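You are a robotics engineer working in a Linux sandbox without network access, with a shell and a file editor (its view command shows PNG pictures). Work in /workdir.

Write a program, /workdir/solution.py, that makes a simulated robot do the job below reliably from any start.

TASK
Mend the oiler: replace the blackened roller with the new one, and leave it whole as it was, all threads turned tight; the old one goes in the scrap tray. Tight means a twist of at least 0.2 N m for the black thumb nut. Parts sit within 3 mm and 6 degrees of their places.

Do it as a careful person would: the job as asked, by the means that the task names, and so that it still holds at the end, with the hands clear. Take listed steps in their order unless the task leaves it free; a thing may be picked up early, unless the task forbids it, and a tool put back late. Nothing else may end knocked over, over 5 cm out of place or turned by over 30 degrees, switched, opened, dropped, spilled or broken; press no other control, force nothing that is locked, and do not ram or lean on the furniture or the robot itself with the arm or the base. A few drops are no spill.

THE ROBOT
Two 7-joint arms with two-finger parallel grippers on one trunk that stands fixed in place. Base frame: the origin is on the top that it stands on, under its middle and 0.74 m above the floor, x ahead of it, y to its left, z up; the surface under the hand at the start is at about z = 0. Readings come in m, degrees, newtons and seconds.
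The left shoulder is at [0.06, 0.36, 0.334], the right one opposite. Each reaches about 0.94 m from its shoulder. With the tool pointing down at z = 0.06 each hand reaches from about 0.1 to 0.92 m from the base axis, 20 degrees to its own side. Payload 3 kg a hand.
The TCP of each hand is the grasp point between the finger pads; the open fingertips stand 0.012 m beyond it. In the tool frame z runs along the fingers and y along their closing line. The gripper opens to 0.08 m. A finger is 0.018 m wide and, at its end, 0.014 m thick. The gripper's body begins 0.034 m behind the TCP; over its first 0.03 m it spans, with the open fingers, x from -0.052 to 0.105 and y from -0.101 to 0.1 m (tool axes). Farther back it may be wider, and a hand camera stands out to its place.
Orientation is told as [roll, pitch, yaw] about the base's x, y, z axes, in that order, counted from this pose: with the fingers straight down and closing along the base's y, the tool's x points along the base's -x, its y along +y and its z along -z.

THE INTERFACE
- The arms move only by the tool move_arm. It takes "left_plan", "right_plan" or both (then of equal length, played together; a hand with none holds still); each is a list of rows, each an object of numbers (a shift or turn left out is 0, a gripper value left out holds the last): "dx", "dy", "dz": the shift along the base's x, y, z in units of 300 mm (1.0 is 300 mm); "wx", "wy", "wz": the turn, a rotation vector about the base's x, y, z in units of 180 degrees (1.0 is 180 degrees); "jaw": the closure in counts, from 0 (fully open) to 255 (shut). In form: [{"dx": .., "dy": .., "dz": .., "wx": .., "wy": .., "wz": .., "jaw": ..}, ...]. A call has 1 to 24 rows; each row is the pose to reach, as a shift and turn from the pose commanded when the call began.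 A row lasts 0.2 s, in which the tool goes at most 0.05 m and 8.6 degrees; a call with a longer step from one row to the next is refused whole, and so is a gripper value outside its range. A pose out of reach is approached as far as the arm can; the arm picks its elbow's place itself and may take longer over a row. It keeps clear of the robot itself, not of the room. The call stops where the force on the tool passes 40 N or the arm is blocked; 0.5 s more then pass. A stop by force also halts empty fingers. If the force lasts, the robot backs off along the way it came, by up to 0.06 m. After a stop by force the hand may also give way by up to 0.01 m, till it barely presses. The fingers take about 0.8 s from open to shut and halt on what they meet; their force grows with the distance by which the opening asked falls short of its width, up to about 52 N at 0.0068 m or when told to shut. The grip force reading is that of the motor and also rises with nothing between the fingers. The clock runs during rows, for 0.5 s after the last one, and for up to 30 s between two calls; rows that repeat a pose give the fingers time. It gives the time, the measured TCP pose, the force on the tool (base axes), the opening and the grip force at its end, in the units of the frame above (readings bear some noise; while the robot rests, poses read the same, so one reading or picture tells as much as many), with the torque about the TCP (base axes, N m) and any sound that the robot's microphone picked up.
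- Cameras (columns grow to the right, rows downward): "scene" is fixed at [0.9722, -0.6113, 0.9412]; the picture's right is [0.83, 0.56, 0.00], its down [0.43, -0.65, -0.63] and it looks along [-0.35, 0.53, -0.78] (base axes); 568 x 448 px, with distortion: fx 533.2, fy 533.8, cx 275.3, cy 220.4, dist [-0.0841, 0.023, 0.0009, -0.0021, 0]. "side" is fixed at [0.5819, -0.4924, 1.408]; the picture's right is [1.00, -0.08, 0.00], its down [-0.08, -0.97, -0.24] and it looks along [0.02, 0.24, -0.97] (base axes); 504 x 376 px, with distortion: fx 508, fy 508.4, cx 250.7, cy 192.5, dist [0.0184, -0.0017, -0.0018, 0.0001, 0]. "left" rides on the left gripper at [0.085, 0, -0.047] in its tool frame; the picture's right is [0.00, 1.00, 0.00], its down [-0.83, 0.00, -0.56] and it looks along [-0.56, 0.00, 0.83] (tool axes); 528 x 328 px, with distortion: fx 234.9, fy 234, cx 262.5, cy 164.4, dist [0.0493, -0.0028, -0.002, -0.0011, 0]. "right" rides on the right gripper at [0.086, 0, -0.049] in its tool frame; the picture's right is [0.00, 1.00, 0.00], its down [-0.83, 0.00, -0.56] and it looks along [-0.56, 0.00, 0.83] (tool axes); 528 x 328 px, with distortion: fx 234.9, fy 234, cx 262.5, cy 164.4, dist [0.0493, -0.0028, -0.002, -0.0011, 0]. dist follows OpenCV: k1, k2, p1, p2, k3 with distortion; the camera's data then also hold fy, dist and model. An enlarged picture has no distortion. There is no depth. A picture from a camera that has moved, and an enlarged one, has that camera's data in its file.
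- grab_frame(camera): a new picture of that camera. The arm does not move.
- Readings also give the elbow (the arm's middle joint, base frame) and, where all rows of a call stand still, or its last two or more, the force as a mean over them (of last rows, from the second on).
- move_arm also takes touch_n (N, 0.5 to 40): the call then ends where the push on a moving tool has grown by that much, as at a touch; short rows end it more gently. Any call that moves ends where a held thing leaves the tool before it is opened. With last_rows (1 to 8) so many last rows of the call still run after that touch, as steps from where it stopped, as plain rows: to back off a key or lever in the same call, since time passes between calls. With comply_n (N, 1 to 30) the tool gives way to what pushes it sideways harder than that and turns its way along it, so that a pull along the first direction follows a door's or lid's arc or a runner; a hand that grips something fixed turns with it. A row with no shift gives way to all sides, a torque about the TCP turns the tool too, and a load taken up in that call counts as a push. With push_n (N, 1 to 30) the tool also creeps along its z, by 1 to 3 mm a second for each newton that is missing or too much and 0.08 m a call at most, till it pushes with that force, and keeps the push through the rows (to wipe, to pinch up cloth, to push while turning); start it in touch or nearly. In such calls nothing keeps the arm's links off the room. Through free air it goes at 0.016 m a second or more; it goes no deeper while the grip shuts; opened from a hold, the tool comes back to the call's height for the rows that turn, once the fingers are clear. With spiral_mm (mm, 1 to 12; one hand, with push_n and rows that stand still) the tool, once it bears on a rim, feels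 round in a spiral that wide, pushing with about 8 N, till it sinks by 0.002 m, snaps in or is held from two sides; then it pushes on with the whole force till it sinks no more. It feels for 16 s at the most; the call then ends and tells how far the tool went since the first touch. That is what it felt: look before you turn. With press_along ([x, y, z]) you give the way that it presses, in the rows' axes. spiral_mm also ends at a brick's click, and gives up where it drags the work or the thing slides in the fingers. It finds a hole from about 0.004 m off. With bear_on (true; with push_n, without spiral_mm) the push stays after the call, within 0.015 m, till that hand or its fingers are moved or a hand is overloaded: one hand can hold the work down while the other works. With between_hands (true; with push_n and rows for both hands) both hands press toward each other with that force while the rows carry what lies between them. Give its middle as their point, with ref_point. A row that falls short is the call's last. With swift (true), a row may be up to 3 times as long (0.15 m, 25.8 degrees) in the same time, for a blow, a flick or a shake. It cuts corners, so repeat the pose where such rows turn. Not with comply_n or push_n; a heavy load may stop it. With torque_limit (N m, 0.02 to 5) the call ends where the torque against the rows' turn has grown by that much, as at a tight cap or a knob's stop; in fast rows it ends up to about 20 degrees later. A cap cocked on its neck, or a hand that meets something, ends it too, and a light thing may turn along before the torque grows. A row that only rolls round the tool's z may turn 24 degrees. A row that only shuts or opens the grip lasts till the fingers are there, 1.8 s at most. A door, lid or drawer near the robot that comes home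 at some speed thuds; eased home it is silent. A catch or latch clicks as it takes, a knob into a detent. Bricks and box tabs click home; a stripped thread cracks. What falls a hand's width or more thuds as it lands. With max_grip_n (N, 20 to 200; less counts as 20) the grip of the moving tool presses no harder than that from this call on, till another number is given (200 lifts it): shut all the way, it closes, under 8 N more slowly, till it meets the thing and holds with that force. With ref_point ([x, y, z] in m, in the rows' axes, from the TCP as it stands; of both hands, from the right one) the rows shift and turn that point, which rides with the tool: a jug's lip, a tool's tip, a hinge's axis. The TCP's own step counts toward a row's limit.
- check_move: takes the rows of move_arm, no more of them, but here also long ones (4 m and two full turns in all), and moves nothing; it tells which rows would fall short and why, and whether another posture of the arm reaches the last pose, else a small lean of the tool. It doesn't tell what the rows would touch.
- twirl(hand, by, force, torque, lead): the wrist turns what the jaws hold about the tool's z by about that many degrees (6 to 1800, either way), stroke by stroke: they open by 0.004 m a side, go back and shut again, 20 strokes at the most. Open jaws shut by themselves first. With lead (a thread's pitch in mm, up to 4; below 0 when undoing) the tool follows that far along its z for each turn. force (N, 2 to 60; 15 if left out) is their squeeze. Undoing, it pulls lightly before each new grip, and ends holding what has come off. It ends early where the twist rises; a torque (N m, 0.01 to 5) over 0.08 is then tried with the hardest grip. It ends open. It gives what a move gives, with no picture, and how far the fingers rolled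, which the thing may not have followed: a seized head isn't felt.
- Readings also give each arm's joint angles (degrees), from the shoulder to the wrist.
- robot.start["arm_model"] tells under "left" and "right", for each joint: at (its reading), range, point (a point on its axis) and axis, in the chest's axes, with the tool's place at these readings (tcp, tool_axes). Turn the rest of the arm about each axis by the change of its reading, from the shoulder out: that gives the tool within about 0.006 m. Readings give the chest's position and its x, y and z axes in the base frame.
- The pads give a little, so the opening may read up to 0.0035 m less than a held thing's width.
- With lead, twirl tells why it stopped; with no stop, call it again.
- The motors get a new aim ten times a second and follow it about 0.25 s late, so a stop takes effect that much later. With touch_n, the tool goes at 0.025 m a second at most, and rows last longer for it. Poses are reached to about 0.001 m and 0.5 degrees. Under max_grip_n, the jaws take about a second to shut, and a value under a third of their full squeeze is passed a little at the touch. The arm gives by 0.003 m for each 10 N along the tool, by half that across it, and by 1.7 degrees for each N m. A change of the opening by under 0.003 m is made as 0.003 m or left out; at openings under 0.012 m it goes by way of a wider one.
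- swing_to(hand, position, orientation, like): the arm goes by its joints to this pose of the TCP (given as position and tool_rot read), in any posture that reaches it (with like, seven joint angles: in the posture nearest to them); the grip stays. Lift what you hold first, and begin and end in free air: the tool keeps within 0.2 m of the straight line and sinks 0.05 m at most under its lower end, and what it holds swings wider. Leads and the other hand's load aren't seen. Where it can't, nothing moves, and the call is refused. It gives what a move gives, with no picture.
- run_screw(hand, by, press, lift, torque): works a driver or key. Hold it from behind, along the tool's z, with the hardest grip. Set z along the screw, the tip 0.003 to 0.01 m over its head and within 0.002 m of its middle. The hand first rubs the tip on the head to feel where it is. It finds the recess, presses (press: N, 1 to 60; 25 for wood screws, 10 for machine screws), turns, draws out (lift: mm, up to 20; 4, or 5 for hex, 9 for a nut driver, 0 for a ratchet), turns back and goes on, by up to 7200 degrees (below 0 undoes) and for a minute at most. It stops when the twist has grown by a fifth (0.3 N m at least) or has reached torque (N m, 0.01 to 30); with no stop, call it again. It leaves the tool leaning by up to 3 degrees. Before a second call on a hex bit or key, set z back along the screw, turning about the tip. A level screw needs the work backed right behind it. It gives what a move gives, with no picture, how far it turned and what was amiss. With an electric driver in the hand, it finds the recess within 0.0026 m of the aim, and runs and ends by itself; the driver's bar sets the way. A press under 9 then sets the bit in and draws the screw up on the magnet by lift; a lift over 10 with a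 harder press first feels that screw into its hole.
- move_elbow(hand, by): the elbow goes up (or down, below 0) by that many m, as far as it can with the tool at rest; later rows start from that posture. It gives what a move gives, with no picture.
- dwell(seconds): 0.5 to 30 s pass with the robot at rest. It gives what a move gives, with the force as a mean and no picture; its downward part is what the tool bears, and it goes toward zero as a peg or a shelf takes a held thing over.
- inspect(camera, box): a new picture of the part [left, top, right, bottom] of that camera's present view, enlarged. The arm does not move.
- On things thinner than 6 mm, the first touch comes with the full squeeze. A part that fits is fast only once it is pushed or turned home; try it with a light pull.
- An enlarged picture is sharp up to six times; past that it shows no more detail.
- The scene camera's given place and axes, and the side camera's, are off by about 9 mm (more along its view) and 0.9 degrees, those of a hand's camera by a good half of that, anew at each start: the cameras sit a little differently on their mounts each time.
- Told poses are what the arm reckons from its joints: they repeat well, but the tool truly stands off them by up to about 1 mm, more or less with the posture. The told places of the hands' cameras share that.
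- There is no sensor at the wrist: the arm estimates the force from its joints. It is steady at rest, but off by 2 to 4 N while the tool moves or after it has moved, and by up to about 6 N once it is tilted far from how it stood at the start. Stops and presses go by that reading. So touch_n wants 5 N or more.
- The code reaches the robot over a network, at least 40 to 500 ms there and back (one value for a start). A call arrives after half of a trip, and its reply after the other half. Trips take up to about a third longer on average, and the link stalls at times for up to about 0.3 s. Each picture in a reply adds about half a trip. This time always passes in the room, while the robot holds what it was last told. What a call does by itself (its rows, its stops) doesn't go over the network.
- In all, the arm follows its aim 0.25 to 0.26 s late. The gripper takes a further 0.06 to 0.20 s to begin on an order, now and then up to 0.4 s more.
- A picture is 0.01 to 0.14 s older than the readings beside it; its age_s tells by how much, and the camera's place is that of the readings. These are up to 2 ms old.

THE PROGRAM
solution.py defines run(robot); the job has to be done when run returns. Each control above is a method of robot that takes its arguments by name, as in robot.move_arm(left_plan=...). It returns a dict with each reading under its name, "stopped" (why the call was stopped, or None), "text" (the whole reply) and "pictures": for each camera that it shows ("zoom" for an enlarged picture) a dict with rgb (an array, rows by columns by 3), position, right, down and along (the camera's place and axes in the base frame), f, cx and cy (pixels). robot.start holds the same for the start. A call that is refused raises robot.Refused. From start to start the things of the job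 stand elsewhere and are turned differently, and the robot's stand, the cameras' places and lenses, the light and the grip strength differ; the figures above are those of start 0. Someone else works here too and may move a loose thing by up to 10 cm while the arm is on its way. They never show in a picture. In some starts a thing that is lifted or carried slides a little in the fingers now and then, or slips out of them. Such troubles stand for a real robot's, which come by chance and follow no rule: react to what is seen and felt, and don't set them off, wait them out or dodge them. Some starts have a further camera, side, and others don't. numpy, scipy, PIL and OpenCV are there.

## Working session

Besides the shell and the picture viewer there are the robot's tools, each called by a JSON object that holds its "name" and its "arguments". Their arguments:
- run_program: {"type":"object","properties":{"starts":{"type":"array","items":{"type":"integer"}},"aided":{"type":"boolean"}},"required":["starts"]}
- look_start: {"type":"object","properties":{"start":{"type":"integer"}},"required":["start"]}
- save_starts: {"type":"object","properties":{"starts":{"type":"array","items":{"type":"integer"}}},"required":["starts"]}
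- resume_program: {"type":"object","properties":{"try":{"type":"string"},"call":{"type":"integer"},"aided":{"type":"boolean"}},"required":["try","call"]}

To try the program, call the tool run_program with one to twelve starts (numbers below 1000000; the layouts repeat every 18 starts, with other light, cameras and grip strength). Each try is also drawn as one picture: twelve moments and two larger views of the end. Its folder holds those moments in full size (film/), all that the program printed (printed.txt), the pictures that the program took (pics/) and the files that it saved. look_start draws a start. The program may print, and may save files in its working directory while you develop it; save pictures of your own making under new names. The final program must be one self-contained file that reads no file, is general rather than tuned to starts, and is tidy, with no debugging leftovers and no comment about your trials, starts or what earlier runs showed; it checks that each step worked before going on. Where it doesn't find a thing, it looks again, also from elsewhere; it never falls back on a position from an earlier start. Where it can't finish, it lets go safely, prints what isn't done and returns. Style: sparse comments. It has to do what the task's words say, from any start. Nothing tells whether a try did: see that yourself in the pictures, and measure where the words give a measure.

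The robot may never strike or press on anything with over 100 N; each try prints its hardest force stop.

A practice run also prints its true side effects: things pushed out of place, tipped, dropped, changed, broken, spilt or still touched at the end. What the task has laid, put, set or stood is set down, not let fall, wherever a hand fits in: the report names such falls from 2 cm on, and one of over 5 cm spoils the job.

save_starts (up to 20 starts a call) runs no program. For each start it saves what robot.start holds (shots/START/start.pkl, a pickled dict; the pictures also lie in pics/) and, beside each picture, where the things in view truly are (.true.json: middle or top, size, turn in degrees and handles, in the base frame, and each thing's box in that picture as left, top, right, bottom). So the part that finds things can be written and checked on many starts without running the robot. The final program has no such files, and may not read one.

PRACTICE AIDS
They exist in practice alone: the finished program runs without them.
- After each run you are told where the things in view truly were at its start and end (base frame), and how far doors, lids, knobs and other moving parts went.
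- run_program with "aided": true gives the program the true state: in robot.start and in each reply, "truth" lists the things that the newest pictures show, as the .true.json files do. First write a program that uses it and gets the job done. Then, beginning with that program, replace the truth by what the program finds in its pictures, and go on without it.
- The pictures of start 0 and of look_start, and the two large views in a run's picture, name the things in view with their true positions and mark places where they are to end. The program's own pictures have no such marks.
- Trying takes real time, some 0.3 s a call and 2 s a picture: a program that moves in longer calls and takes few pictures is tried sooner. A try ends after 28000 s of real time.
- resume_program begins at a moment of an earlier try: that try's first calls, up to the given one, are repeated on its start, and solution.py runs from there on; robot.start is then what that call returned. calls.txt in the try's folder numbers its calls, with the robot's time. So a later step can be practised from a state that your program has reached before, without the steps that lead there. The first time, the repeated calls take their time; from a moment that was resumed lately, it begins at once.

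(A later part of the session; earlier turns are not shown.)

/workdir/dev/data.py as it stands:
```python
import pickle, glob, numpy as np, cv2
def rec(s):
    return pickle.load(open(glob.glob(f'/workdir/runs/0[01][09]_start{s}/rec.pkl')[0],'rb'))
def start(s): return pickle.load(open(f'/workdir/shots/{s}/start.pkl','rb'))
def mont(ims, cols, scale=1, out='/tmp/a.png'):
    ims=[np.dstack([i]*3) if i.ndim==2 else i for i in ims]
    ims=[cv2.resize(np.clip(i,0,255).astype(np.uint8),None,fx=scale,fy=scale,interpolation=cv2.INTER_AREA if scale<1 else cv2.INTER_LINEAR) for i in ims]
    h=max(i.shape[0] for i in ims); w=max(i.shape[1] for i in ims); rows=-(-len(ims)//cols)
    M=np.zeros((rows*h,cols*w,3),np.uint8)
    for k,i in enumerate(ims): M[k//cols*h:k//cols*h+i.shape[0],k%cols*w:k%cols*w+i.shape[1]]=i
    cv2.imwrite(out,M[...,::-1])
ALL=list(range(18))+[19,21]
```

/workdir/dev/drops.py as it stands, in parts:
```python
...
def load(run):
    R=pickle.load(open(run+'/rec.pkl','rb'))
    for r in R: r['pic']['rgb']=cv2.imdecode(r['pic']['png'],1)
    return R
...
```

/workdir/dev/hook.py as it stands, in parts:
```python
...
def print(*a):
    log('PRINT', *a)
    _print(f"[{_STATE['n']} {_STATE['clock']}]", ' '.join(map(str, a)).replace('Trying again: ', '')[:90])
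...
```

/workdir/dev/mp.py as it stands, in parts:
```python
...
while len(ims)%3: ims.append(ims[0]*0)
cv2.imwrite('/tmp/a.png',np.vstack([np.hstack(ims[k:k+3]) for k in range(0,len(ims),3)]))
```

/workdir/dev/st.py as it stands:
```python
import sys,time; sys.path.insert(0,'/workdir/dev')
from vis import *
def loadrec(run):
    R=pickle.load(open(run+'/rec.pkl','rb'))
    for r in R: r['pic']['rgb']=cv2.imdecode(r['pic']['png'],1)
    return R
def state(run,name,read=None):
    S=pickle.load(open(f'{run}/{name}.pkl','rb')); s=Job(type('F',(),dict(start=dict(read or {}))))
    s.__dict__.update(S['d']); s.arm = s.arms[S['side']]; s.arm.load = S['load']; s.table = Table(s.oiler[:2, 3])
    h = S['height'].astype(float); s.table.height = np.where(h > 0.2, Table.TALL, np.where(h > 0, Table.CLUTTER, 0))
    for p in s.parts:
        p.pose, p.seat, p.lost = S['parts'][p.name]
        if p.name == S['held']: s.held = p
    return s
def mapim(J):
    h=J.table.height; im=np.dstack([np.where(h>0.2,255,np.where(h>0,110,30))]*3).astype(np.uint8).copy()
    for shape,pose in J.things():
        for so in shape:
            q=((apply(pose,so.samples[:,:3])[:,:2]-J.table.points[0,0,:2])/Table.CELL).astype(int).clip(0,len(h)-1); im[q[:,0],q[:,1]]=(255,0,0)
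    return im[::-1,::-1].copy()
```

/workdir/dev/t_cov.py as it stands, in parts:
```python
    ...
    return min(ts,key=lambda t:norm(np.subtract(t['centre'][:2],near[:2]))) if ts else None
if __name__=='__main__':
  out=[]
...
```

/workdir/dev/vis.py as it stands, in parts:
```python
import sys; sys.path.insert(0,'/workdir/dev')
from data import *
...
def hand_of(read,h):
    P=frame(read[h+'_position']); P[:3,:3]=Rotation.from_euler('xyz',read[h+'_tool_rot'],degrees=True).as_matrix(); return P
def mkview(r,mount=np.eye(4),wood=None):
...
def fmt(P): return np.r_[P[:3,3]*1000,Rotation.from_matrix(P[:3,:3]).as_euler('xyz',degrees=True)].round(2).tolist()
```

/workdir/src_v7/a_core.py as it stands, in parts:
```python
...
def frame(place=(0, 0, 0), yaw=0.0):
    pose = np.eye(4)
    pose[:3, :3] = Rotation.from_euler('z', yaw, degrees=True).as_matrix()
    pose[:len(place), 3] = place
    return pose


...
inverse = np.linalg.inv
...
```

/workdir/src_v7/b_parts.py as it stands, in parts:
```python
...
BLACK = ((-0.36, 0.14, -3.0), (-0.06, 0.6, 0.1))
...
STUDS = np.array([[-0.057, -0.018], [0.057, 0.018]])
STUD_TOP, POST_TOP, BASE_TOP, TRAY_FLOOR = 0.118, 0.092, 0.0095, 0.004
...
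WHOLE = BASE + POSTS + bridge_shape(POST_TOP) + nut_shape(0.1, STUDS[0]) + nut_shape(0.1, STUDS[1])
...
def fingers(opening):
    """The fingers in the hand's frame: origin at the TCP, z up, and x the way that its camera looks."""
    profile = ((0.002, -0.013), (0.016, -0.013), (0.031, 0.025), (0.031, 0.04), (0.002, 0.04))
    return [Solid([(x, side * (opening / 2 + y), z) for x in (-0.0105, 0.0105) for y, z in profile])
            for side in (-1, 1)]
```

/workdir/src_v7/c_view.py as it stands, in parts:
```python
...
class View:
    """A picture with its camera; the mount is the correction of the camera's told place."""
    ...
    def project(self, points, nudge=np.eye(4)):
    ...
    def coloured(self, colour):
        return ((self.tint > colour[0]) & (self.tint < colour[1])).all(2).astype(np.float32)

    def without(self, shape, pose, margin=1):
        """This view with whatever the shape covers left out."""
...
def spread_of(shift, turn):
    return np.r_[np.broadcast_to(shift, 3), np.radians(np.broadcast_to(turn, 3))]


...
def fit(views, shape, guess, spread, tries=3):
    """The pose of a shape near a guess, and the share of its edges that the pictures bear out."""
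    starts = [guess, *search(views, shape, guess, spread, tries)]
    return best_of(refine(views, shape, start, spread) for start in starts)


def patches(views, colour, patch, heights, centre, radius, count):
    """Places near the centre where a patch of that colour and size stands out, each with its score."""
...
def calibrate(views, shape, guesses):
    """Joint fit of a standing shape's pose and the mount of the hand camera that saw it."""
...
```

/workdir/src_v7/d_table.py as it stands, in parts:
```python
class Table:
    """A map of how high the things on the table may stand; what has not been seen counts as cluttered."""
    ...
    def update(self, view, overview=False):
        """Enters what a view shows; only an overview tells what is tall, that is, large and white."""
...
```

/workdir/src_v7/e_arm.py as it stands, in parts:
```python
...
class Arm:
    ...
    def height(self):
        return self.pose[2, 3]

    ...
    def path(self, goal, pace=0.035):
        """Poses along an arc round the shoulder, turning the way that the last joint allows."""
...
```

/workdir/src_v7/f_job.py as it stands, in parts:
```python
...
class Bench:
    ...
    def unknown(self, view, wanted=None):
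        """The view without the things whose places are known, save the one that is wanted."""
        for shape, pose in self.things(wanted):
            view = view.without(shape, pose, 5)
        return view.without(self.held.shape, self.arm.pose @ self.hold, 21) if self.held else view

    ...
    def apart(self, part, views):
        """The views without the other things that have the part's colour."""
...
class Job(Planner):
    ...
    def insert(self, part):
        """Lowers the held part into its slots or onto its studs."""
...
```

```bash
cd /workdir && ls runs/042_start308/pics | grep png | tr '\n' ' '; awk '{t=$2; printf "%s:%s%s ", $1, ($4=="grab_frame"?"L":""), ($4=="grab_frame"?"":sprintf("%.0f",t-p)); p=t}' runs/042_start308/calls.txt | cut -c 330-; cat > /tmp/t2.py <<'EOF'
import sys,glob,json; sys.path.insert(0,'/workdir/dev')
from vis import *
P=np.array([[0.834,-0.196,0.007]]); ims=[]
for f in sorted(glob.glob('runs/042_start308/pics/*_right.json')):
    n=int(f.split('/')[-1][:3])
    if n<90: continue
    d=json.load(open(f)); d['rgb']=cv2.imread(f[:-4]+'png')[...,::-1]; v=View(d); q=v.project(P)[0]
    if 0<q[0]<528 and 0<q[1]<328:
        print(n,np.round(d['position'],2),q.round(),end='; ')
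        im=cv2.copyMakeBorder(d['rgb'],60,60,60,60,0)[int(q[1]):int(q[1])+120,int(q[0]):int(q[0])+120]; im=cv2.resize(im,None,fx=2,fy=2); cv2.putText(im,str(n),(3,15),0,0.5,(255,255,0),1); ims.append(im)
while len(ims)%6: ims.append(ims[0]*0)
cv2.imwrite('/tmp/a.png',np.vstack([np.hstack(ims[k:k+6]) for k in range(0,len(ims),6)])[...,::-1])
EOF
python /tmp/t2.py
```

```text
000_left.png 000_right.png 000_scene.png 000_side.png 006_right.png 009_right.png 011_right.png 014_right.png 016_right.png 019_right.png 021_right.png 024_right.png 026_right.png 067_right.png 106_right.png 108_right.png 111_right.png 113_right.png 117_right.png 119_right.png 121_right.png 123_right.png 126_right.png 128_right.png 130_right.png 132_right.png 135_right.png 137_right.png 139_right.png 141_right.png 144_right.png 146_right.png 148_right.png 150_right.png 154_right.png 156_right.png 158_right.png 160_right.png 162_right.png 165_right.png 167_right.png 169_right.png 173_right.png 175_right.png 177_right.png 179_right.png 182_right.png 184_right.png 186_right.png 188_right.png 192_right.png 194_right.png 196_right.png 198_right.png 200_right.png 202_right.png 205_right.png 207_right.png 209_right.png 211_right.png 214_right.png 216_right.png 218_right.png 220_right.png 222_right.png 225_right.png 228_right.png 230_right.png 232_right.png 235_right.png 237_right.png 239_right.png 241_right.png 243_right.png 245_right.png 248_right.png 250_right.png 252_right.png 254_right.png 256_right.png 258_right.png 261_right.png 264_right.png 266_right.png 268_right.png 270_right.png 272_right.png 275_right.png 277_right.png 279_right.png 281_right.png 283_right.png 285_right.png 287_right.png 291_right.png 293_right.png 295_right.png 297_right.png 4 69:4 70:4 71:4 72:4 73:4 74:4 75:1 76:2 77:4 78:2 79:2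 80:2 81:L 82:3 83:L 84:3 85:L 86:4 87:L 88:16 89:1 90:L 91:4 92:L 93:4 94:L 95:4 96:L 97:3 98:L 99:3 100:L 101:3 102:L 103:4 104:L 105:14 106:L 107:3 108:L 109:3 110:L 111:4 112:L 113:15 114:L 115:3 116:L 117:4 118:L 119:4 120:L 121:17 122:2 123:L 124:4 125:L 126:4 127:L 128:4 129:L 130:3 131:L 132:4 133:L 134:3 135:L 136:4 137:L 138:16 139:2 140:L 141:4 142:L 143:4 144:L 145:3 146:L 147:16 148:L 149:4 150:L 151:4 152:L 153:3 154:L 155:16 156:4 157:L 158:4 159:L 160:4 161:L 162:3 163:L 164:4 165:L 166:4 167:L 168:4 169:L 170:3 171:L 172:16 173:L 174:3 175:L 176:3 177:L 178:4 179:L 180:13 181:L 182:4 183:L 184:4 185:L 186:4 187:L 188:15 189:4 190:L 191:4 192:L 193:3 194:L 195:3 196:L 197:4 198:L 199:3 200:L 201:4 202:L 203:4 204:L 205:12 206:L 207:4 208:L 209:3 210:L 211:3 212:L 213:12 214:L 215:4 216:L 217:4 218:L 219:4 220:L 221:13 222:3 223:L 224:3 225:L 226:4 227:L 228:4 229:L 230:2 231:L 232:3 233:L 234:3 235:L 236:4 237:L 238:14 239:L 240:3 241:L 242:3 243:L 244:4 245:L 246:14 247:1 248:L 249:3 250:L 251:3 252:L 253:3 254:L 255:13 
111 [ 0.58 -0.19  0.26] [202. 200.]; 113 [ 0.64 -0.08  0.26] [378. 165.]; 117 [ 0.64 -0.08  0.41] [344. 118.]; 119 [ 0.58 -0.19  0.41] [220. 148.]; 121 [ 0.69 -0.24  0.41] [153.   0.]; 130 [ 0.51 -0.2   0.26] [197. 232.]; 132 [ 0.56 -0.09  0.26] [432. 176.]; 135 [ 0.56 -0.04  0.26] [389. 211.]; 137 [ 0.51 -0.16  0.26] [150. 221.]; 148 [ 0.29 -0.21  0.26] [121. 287.]; 150 [ 0.32 -0.09  0.26] [486. 257.]; 154 [ 0.46 -0.07  0.41] [397. 165.]; 156 [ 0.42 -0.18  0.41] [178. 198.]; 167 [ 0.29 -0.21  0.26] [113. 286.]; 169 [ 0.31 -0.09  0.26] [479. 261.]; 173 [0.26 0.08 0.35] [302. 285.]; 186 [ 0.28 -0.19  0.26] [ 82. 283.]; 188 [ 0.29 -0.07  0.26] [456. 276.]; 194 [ 0.56 -0.39  0.41] [365. 158.]; 196 [ 0.64 -0.48  0.41] [182. 173.]; 200 [ 0.86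 -0.45  0.35] [66. 49.]; 202 [ 0.77 -0.53  0.35] [249. 208.]; 205 [ 0.69 -0.43  0.35] [439.  98.]; 209 [ 0.57 -0.09  0.26] [430. 172.]; 211 [ 0.51 -0.2   0.26] [202. 233.]; 222 [ 0.51 -0.16  0.26] [150. 220.]; 225 [ 0.56 -0.04  0.26] [392. 213.]; 230 [ 0.33 -0.4   0.41] [372. 227.]; 232 [ 0.4  -0.5   0.41] [ 90. 197.]; 241 [ 0.39 -0.19  0.26] [151. 266.]; 243 [ 0.43 -0.08  0.26] [464. 226.]; 245 [ 0.36 -0.05  0.26] [435. 264.]; 248 [ 0.34 -0.17  0.26] [ 92. 266.]; 258 [ 0.4  -0.18  0.26] [131. 260.]; 261 [ 0.43 -0.06  0.26] [443. 238.]; 264 [0.23 0.1  0.41] [280. 274.]; 279 [0.26 0.08 0.35] [301. 286.]; 281 [0.27 0.03 0.26] [342. 317.]; 297 [0.27 0.06 0.35] [311. 283.]; 
```

View /tmp/a.png

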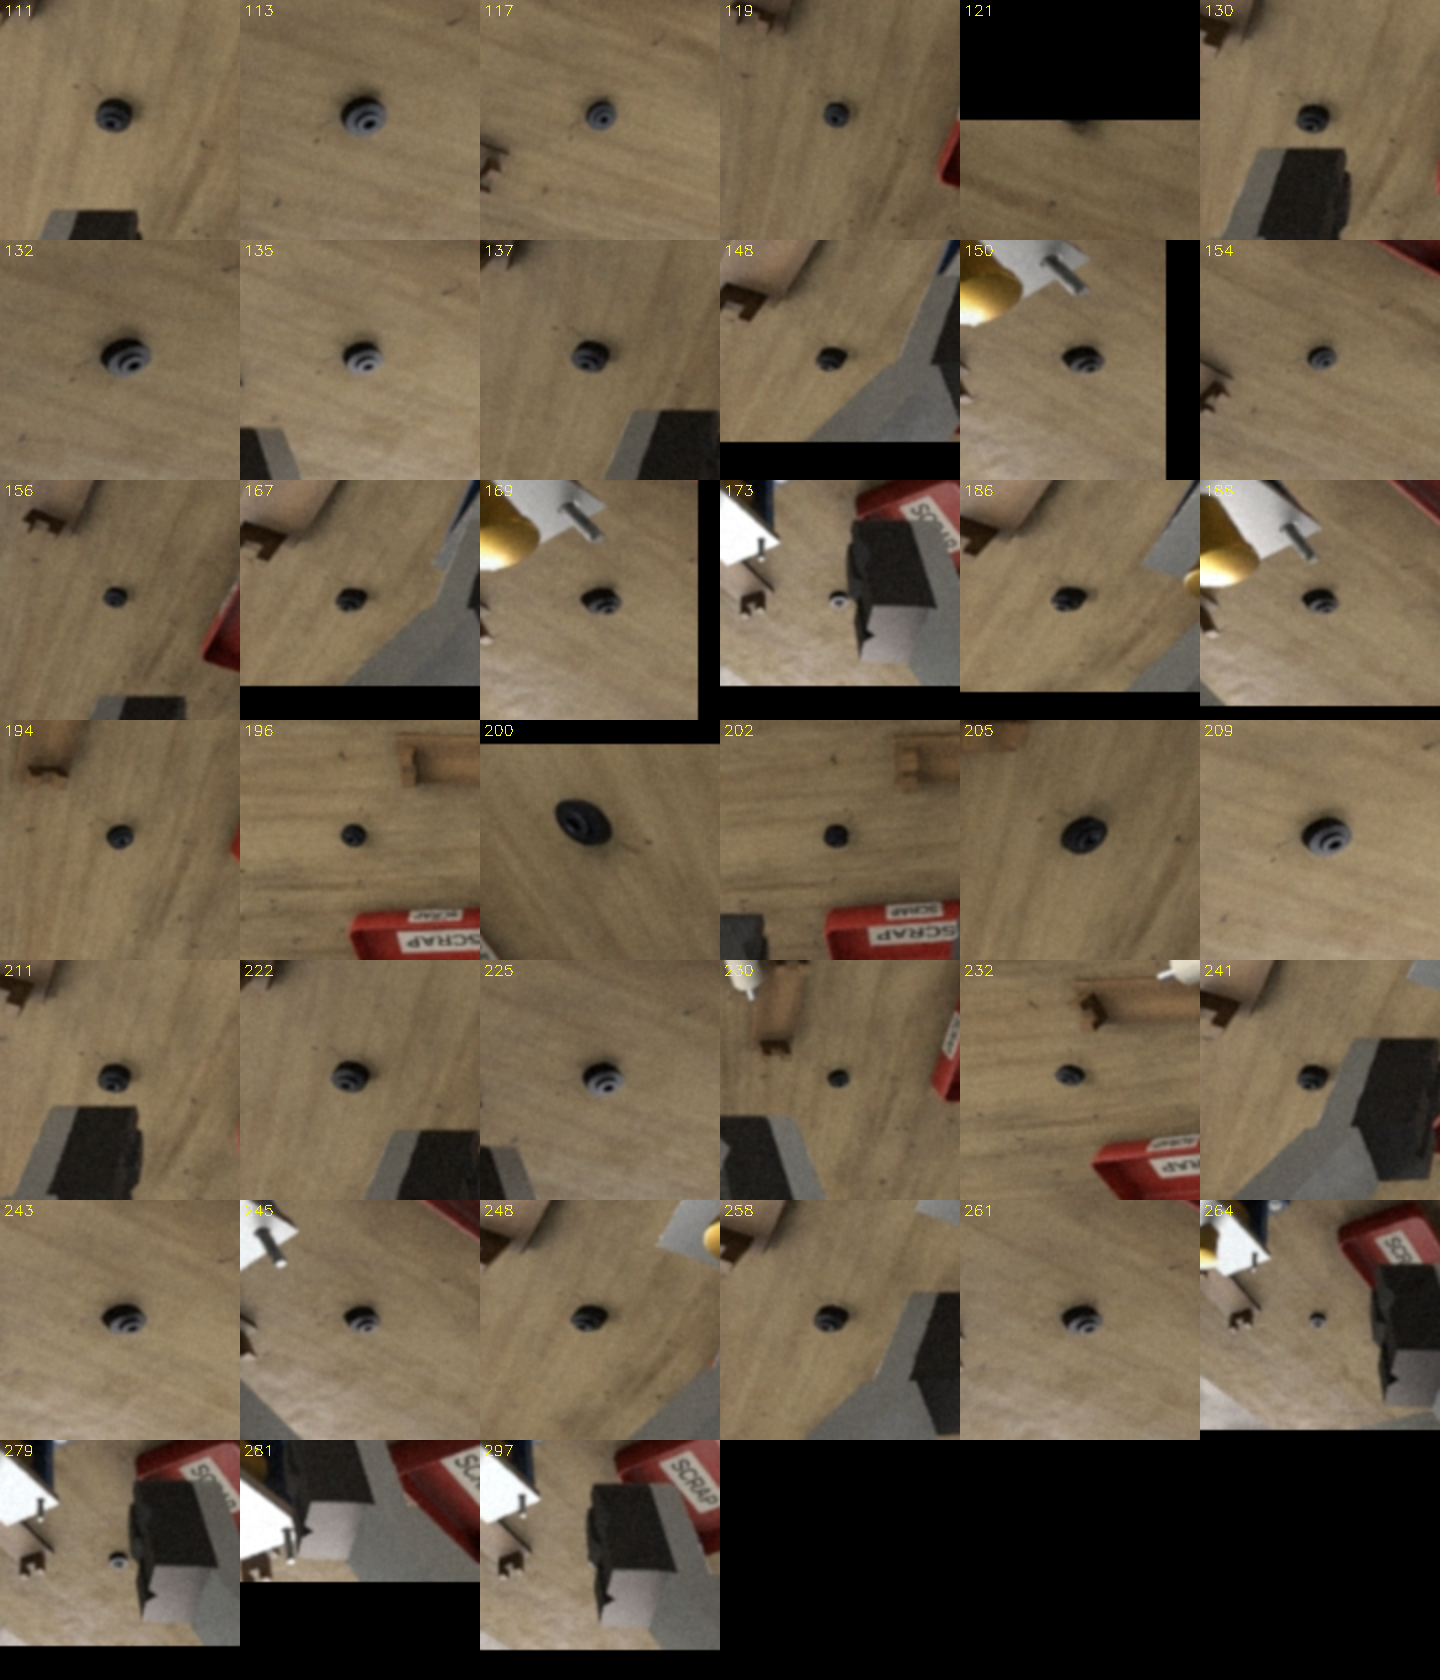

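```bash
cd /workdir && cat > dev/r308.py <<'EOF'
import sys,glob,json,time; sys.path.insert(0,'/workdir/dev')
from st import *
RUN='runs/042_start308'
def pic(n):
    f=f'{RUN}/pics/{n:03d}_right.json'; d=json.load(open(f)); d['rgb']=cv2.imread(f[:-4]+'png')[...,::-1]; return d
v0=View(pic(0)); H0=None
def view(n,mount=np.eye(4),wood=None,op=0.036):
    v=View(pic(n),mount,wood); hand=v.told@inverse(CAM); return v.without(fingers(op),hand)
_R=loadrec('runs/041_start220')[0]; CAM=inverse(hand_of(_R['read'],'right'))@View(_R['pic']).told
if __name__=='__main__':
    rough=frame((0.5,-0.145)); V=[view(n,op=0.08) for n in (9,11,14,16,19,21,24,26)]
    G=[fit([v],WHOLE,rough,spread_of((0.018,0.018,0.012),(0,0,3)),5)[0] for v in V]
    oiler,mount,s=calibrate(V,WHOLE,G); print(fmt(oiler),fmt(mount),s)
    J=state('runs/041_start220','state1'); J.oiler,J.mount,J.wood=oiler,mount,np.median([v.wood for v in V],0); J.snags=[]
    places = [(0, 0, z) for z in (0.015, 0.015, 0.045, 0.075, POST_TOP)] + [(*stud, 0.1) for stud in STUDS]
    for part, place in zip(J.parts, places): part.seat=oiler@frame(place); part.pose=part.seat; part.lost=False
    J.new.pose=frame((0.607,-0.323),15); J.tray.pose=frame((0.765,-0.03)); J.table=Table(oiler[:2,3])
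    for v in V[:4]: J.table.update(J.unknown(v),overview=True)
    J.nuts[0].pose=frame((0.501,-0.281)); J.nuts[1].pose=frame((0.68,-0.14,0.15)); J.nuts[1].lost=True
    pickle.dump(dict(d={k:getattr(J,k) for k in ('oiler','wood','mount','snags','hold')},side='right',load=None,held=None,height=J.table.height.astype(np.float16),parts={p.name:(p.pose,p.seat,p.lost) for p in J.parts}),open(RUN+'/stateL80.pkl','wb'))
    part=J.nuts[1]
    for ns,c in (((117,119,121,123),(0.68,-0.14)),((154,156,158,160),(0.5,-0.145)),((192,194,196,198),(0.65,-0.395)),((228,230,232,235),(0.3,-0.395)),((264,266,268,270),(0.3,0.055))):
        W=J.apart(part,[view(n,mount,J.wood) for n in ns])
        print(ns,[(p[:3,3].round(2).tolist(),round(float(s),2)) for p,s in patches(W,part.colour,part.patch,np.arange(0.01,0.135,0.01),np.array(c),0.35,8)])
    cv2.imwrite('/tmp/a.png',np.hstack([np.dstack([v.coloured(BLACK)*v.usable*255]*3)*0.6+0.4*v.rgb[...,::-1] for v in J.apart(part,[view(n,mount,J.wood) for n in (117,119)])]))
EOF
python dev/r308.py
```

```text
[500.12, -145.28, 0.0, 0.0, 0.0, -0.06] [0.86, 2.24, 8.35, -0.34, 0.38, -0.19] 0.749036746423659
(117, 119, 121, 123) [([0.59, -0.17, 0.01], 0.6), ([0.59, -0.12, 0.01], 0.46), ([0.83, -0.2, 0.01], 0.4), ([0.35, -0.18, 0.04], 0.38), ([0.37, -0.18, 0.06], 0.34), ([0.82, -0.19, 0.04], 0.28), ([0.61, -0.16, 0.05], 0.28), ([0.53, 0.16, 0.03], 0.27)]
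(154, 156, 158, 160) [([0.33, -0.18, 0.02], 0.52), ([0.33, 0.03, 0.02], 0.46), ([0.29, -0.19, 0.01], 0.42), ([0.49, -0.13, 0.09], 0.4), ([0.31, -0.19, 0.01], 0.4), ([0.34, 0.02, 0.04], 0.39), ([0.35, -0.18, 0.05], 0.39), ([0.27, -0.19, 0.01], 0.39)]
(192, 194, 196, 198) [([0.97, -0.46, 0.01], 0.38), ([0.59, -0.17, 0.01], 0.38), ([0.59, -0.12, 0.01], 0.34), ([0.96, -0.46, 0.03], 0.34), ([0.32, -0.17, 0.01], 0.31), ([0.83, -0.2, 0.01], 0.29), ([0.5, -0.46, 0.01], 0.29), ([0.57, -0.17, 0.13], 0.29)]
(228, 230, 232, 235) [([0.47, -0.16, 0.12], 0.44), ([0.41, -0.12, 0.01], 0.4), ([0.47, -0.13, 0.1], 0.39), ([0.36, -0.46, 0.01], 0.36), ([0.41, -0.18, 0.01], 0.36), ([0.45, -0.16, 0.13], 0.34), ([0.47, -0.11, 0.08], 0.33), ([0.59, -0.17, 0.01], 0.32)]
(264, 266, 268, 270) [([0.33, 0.03, 0.01], 0.7), ([0.33, -0.02, 0.02], 0.61), ([0.14, -0.19, 0.01], 0.54), ([0.34, 0.01, 0.01], 0.54), ([0.34, -0.04, 0.01], 0.52), ([0.19, -0.19, 0.01], 0.51), ([0.18, -0.19, 0.01], 0.5), ([0.21, -0.19, 0.01], 0.49)][ WARN:0@10.129] global loadsave.cpp:1063 imwrite_ Unsupported depth image for selected encoder is fallbacked to CV_8U.
```

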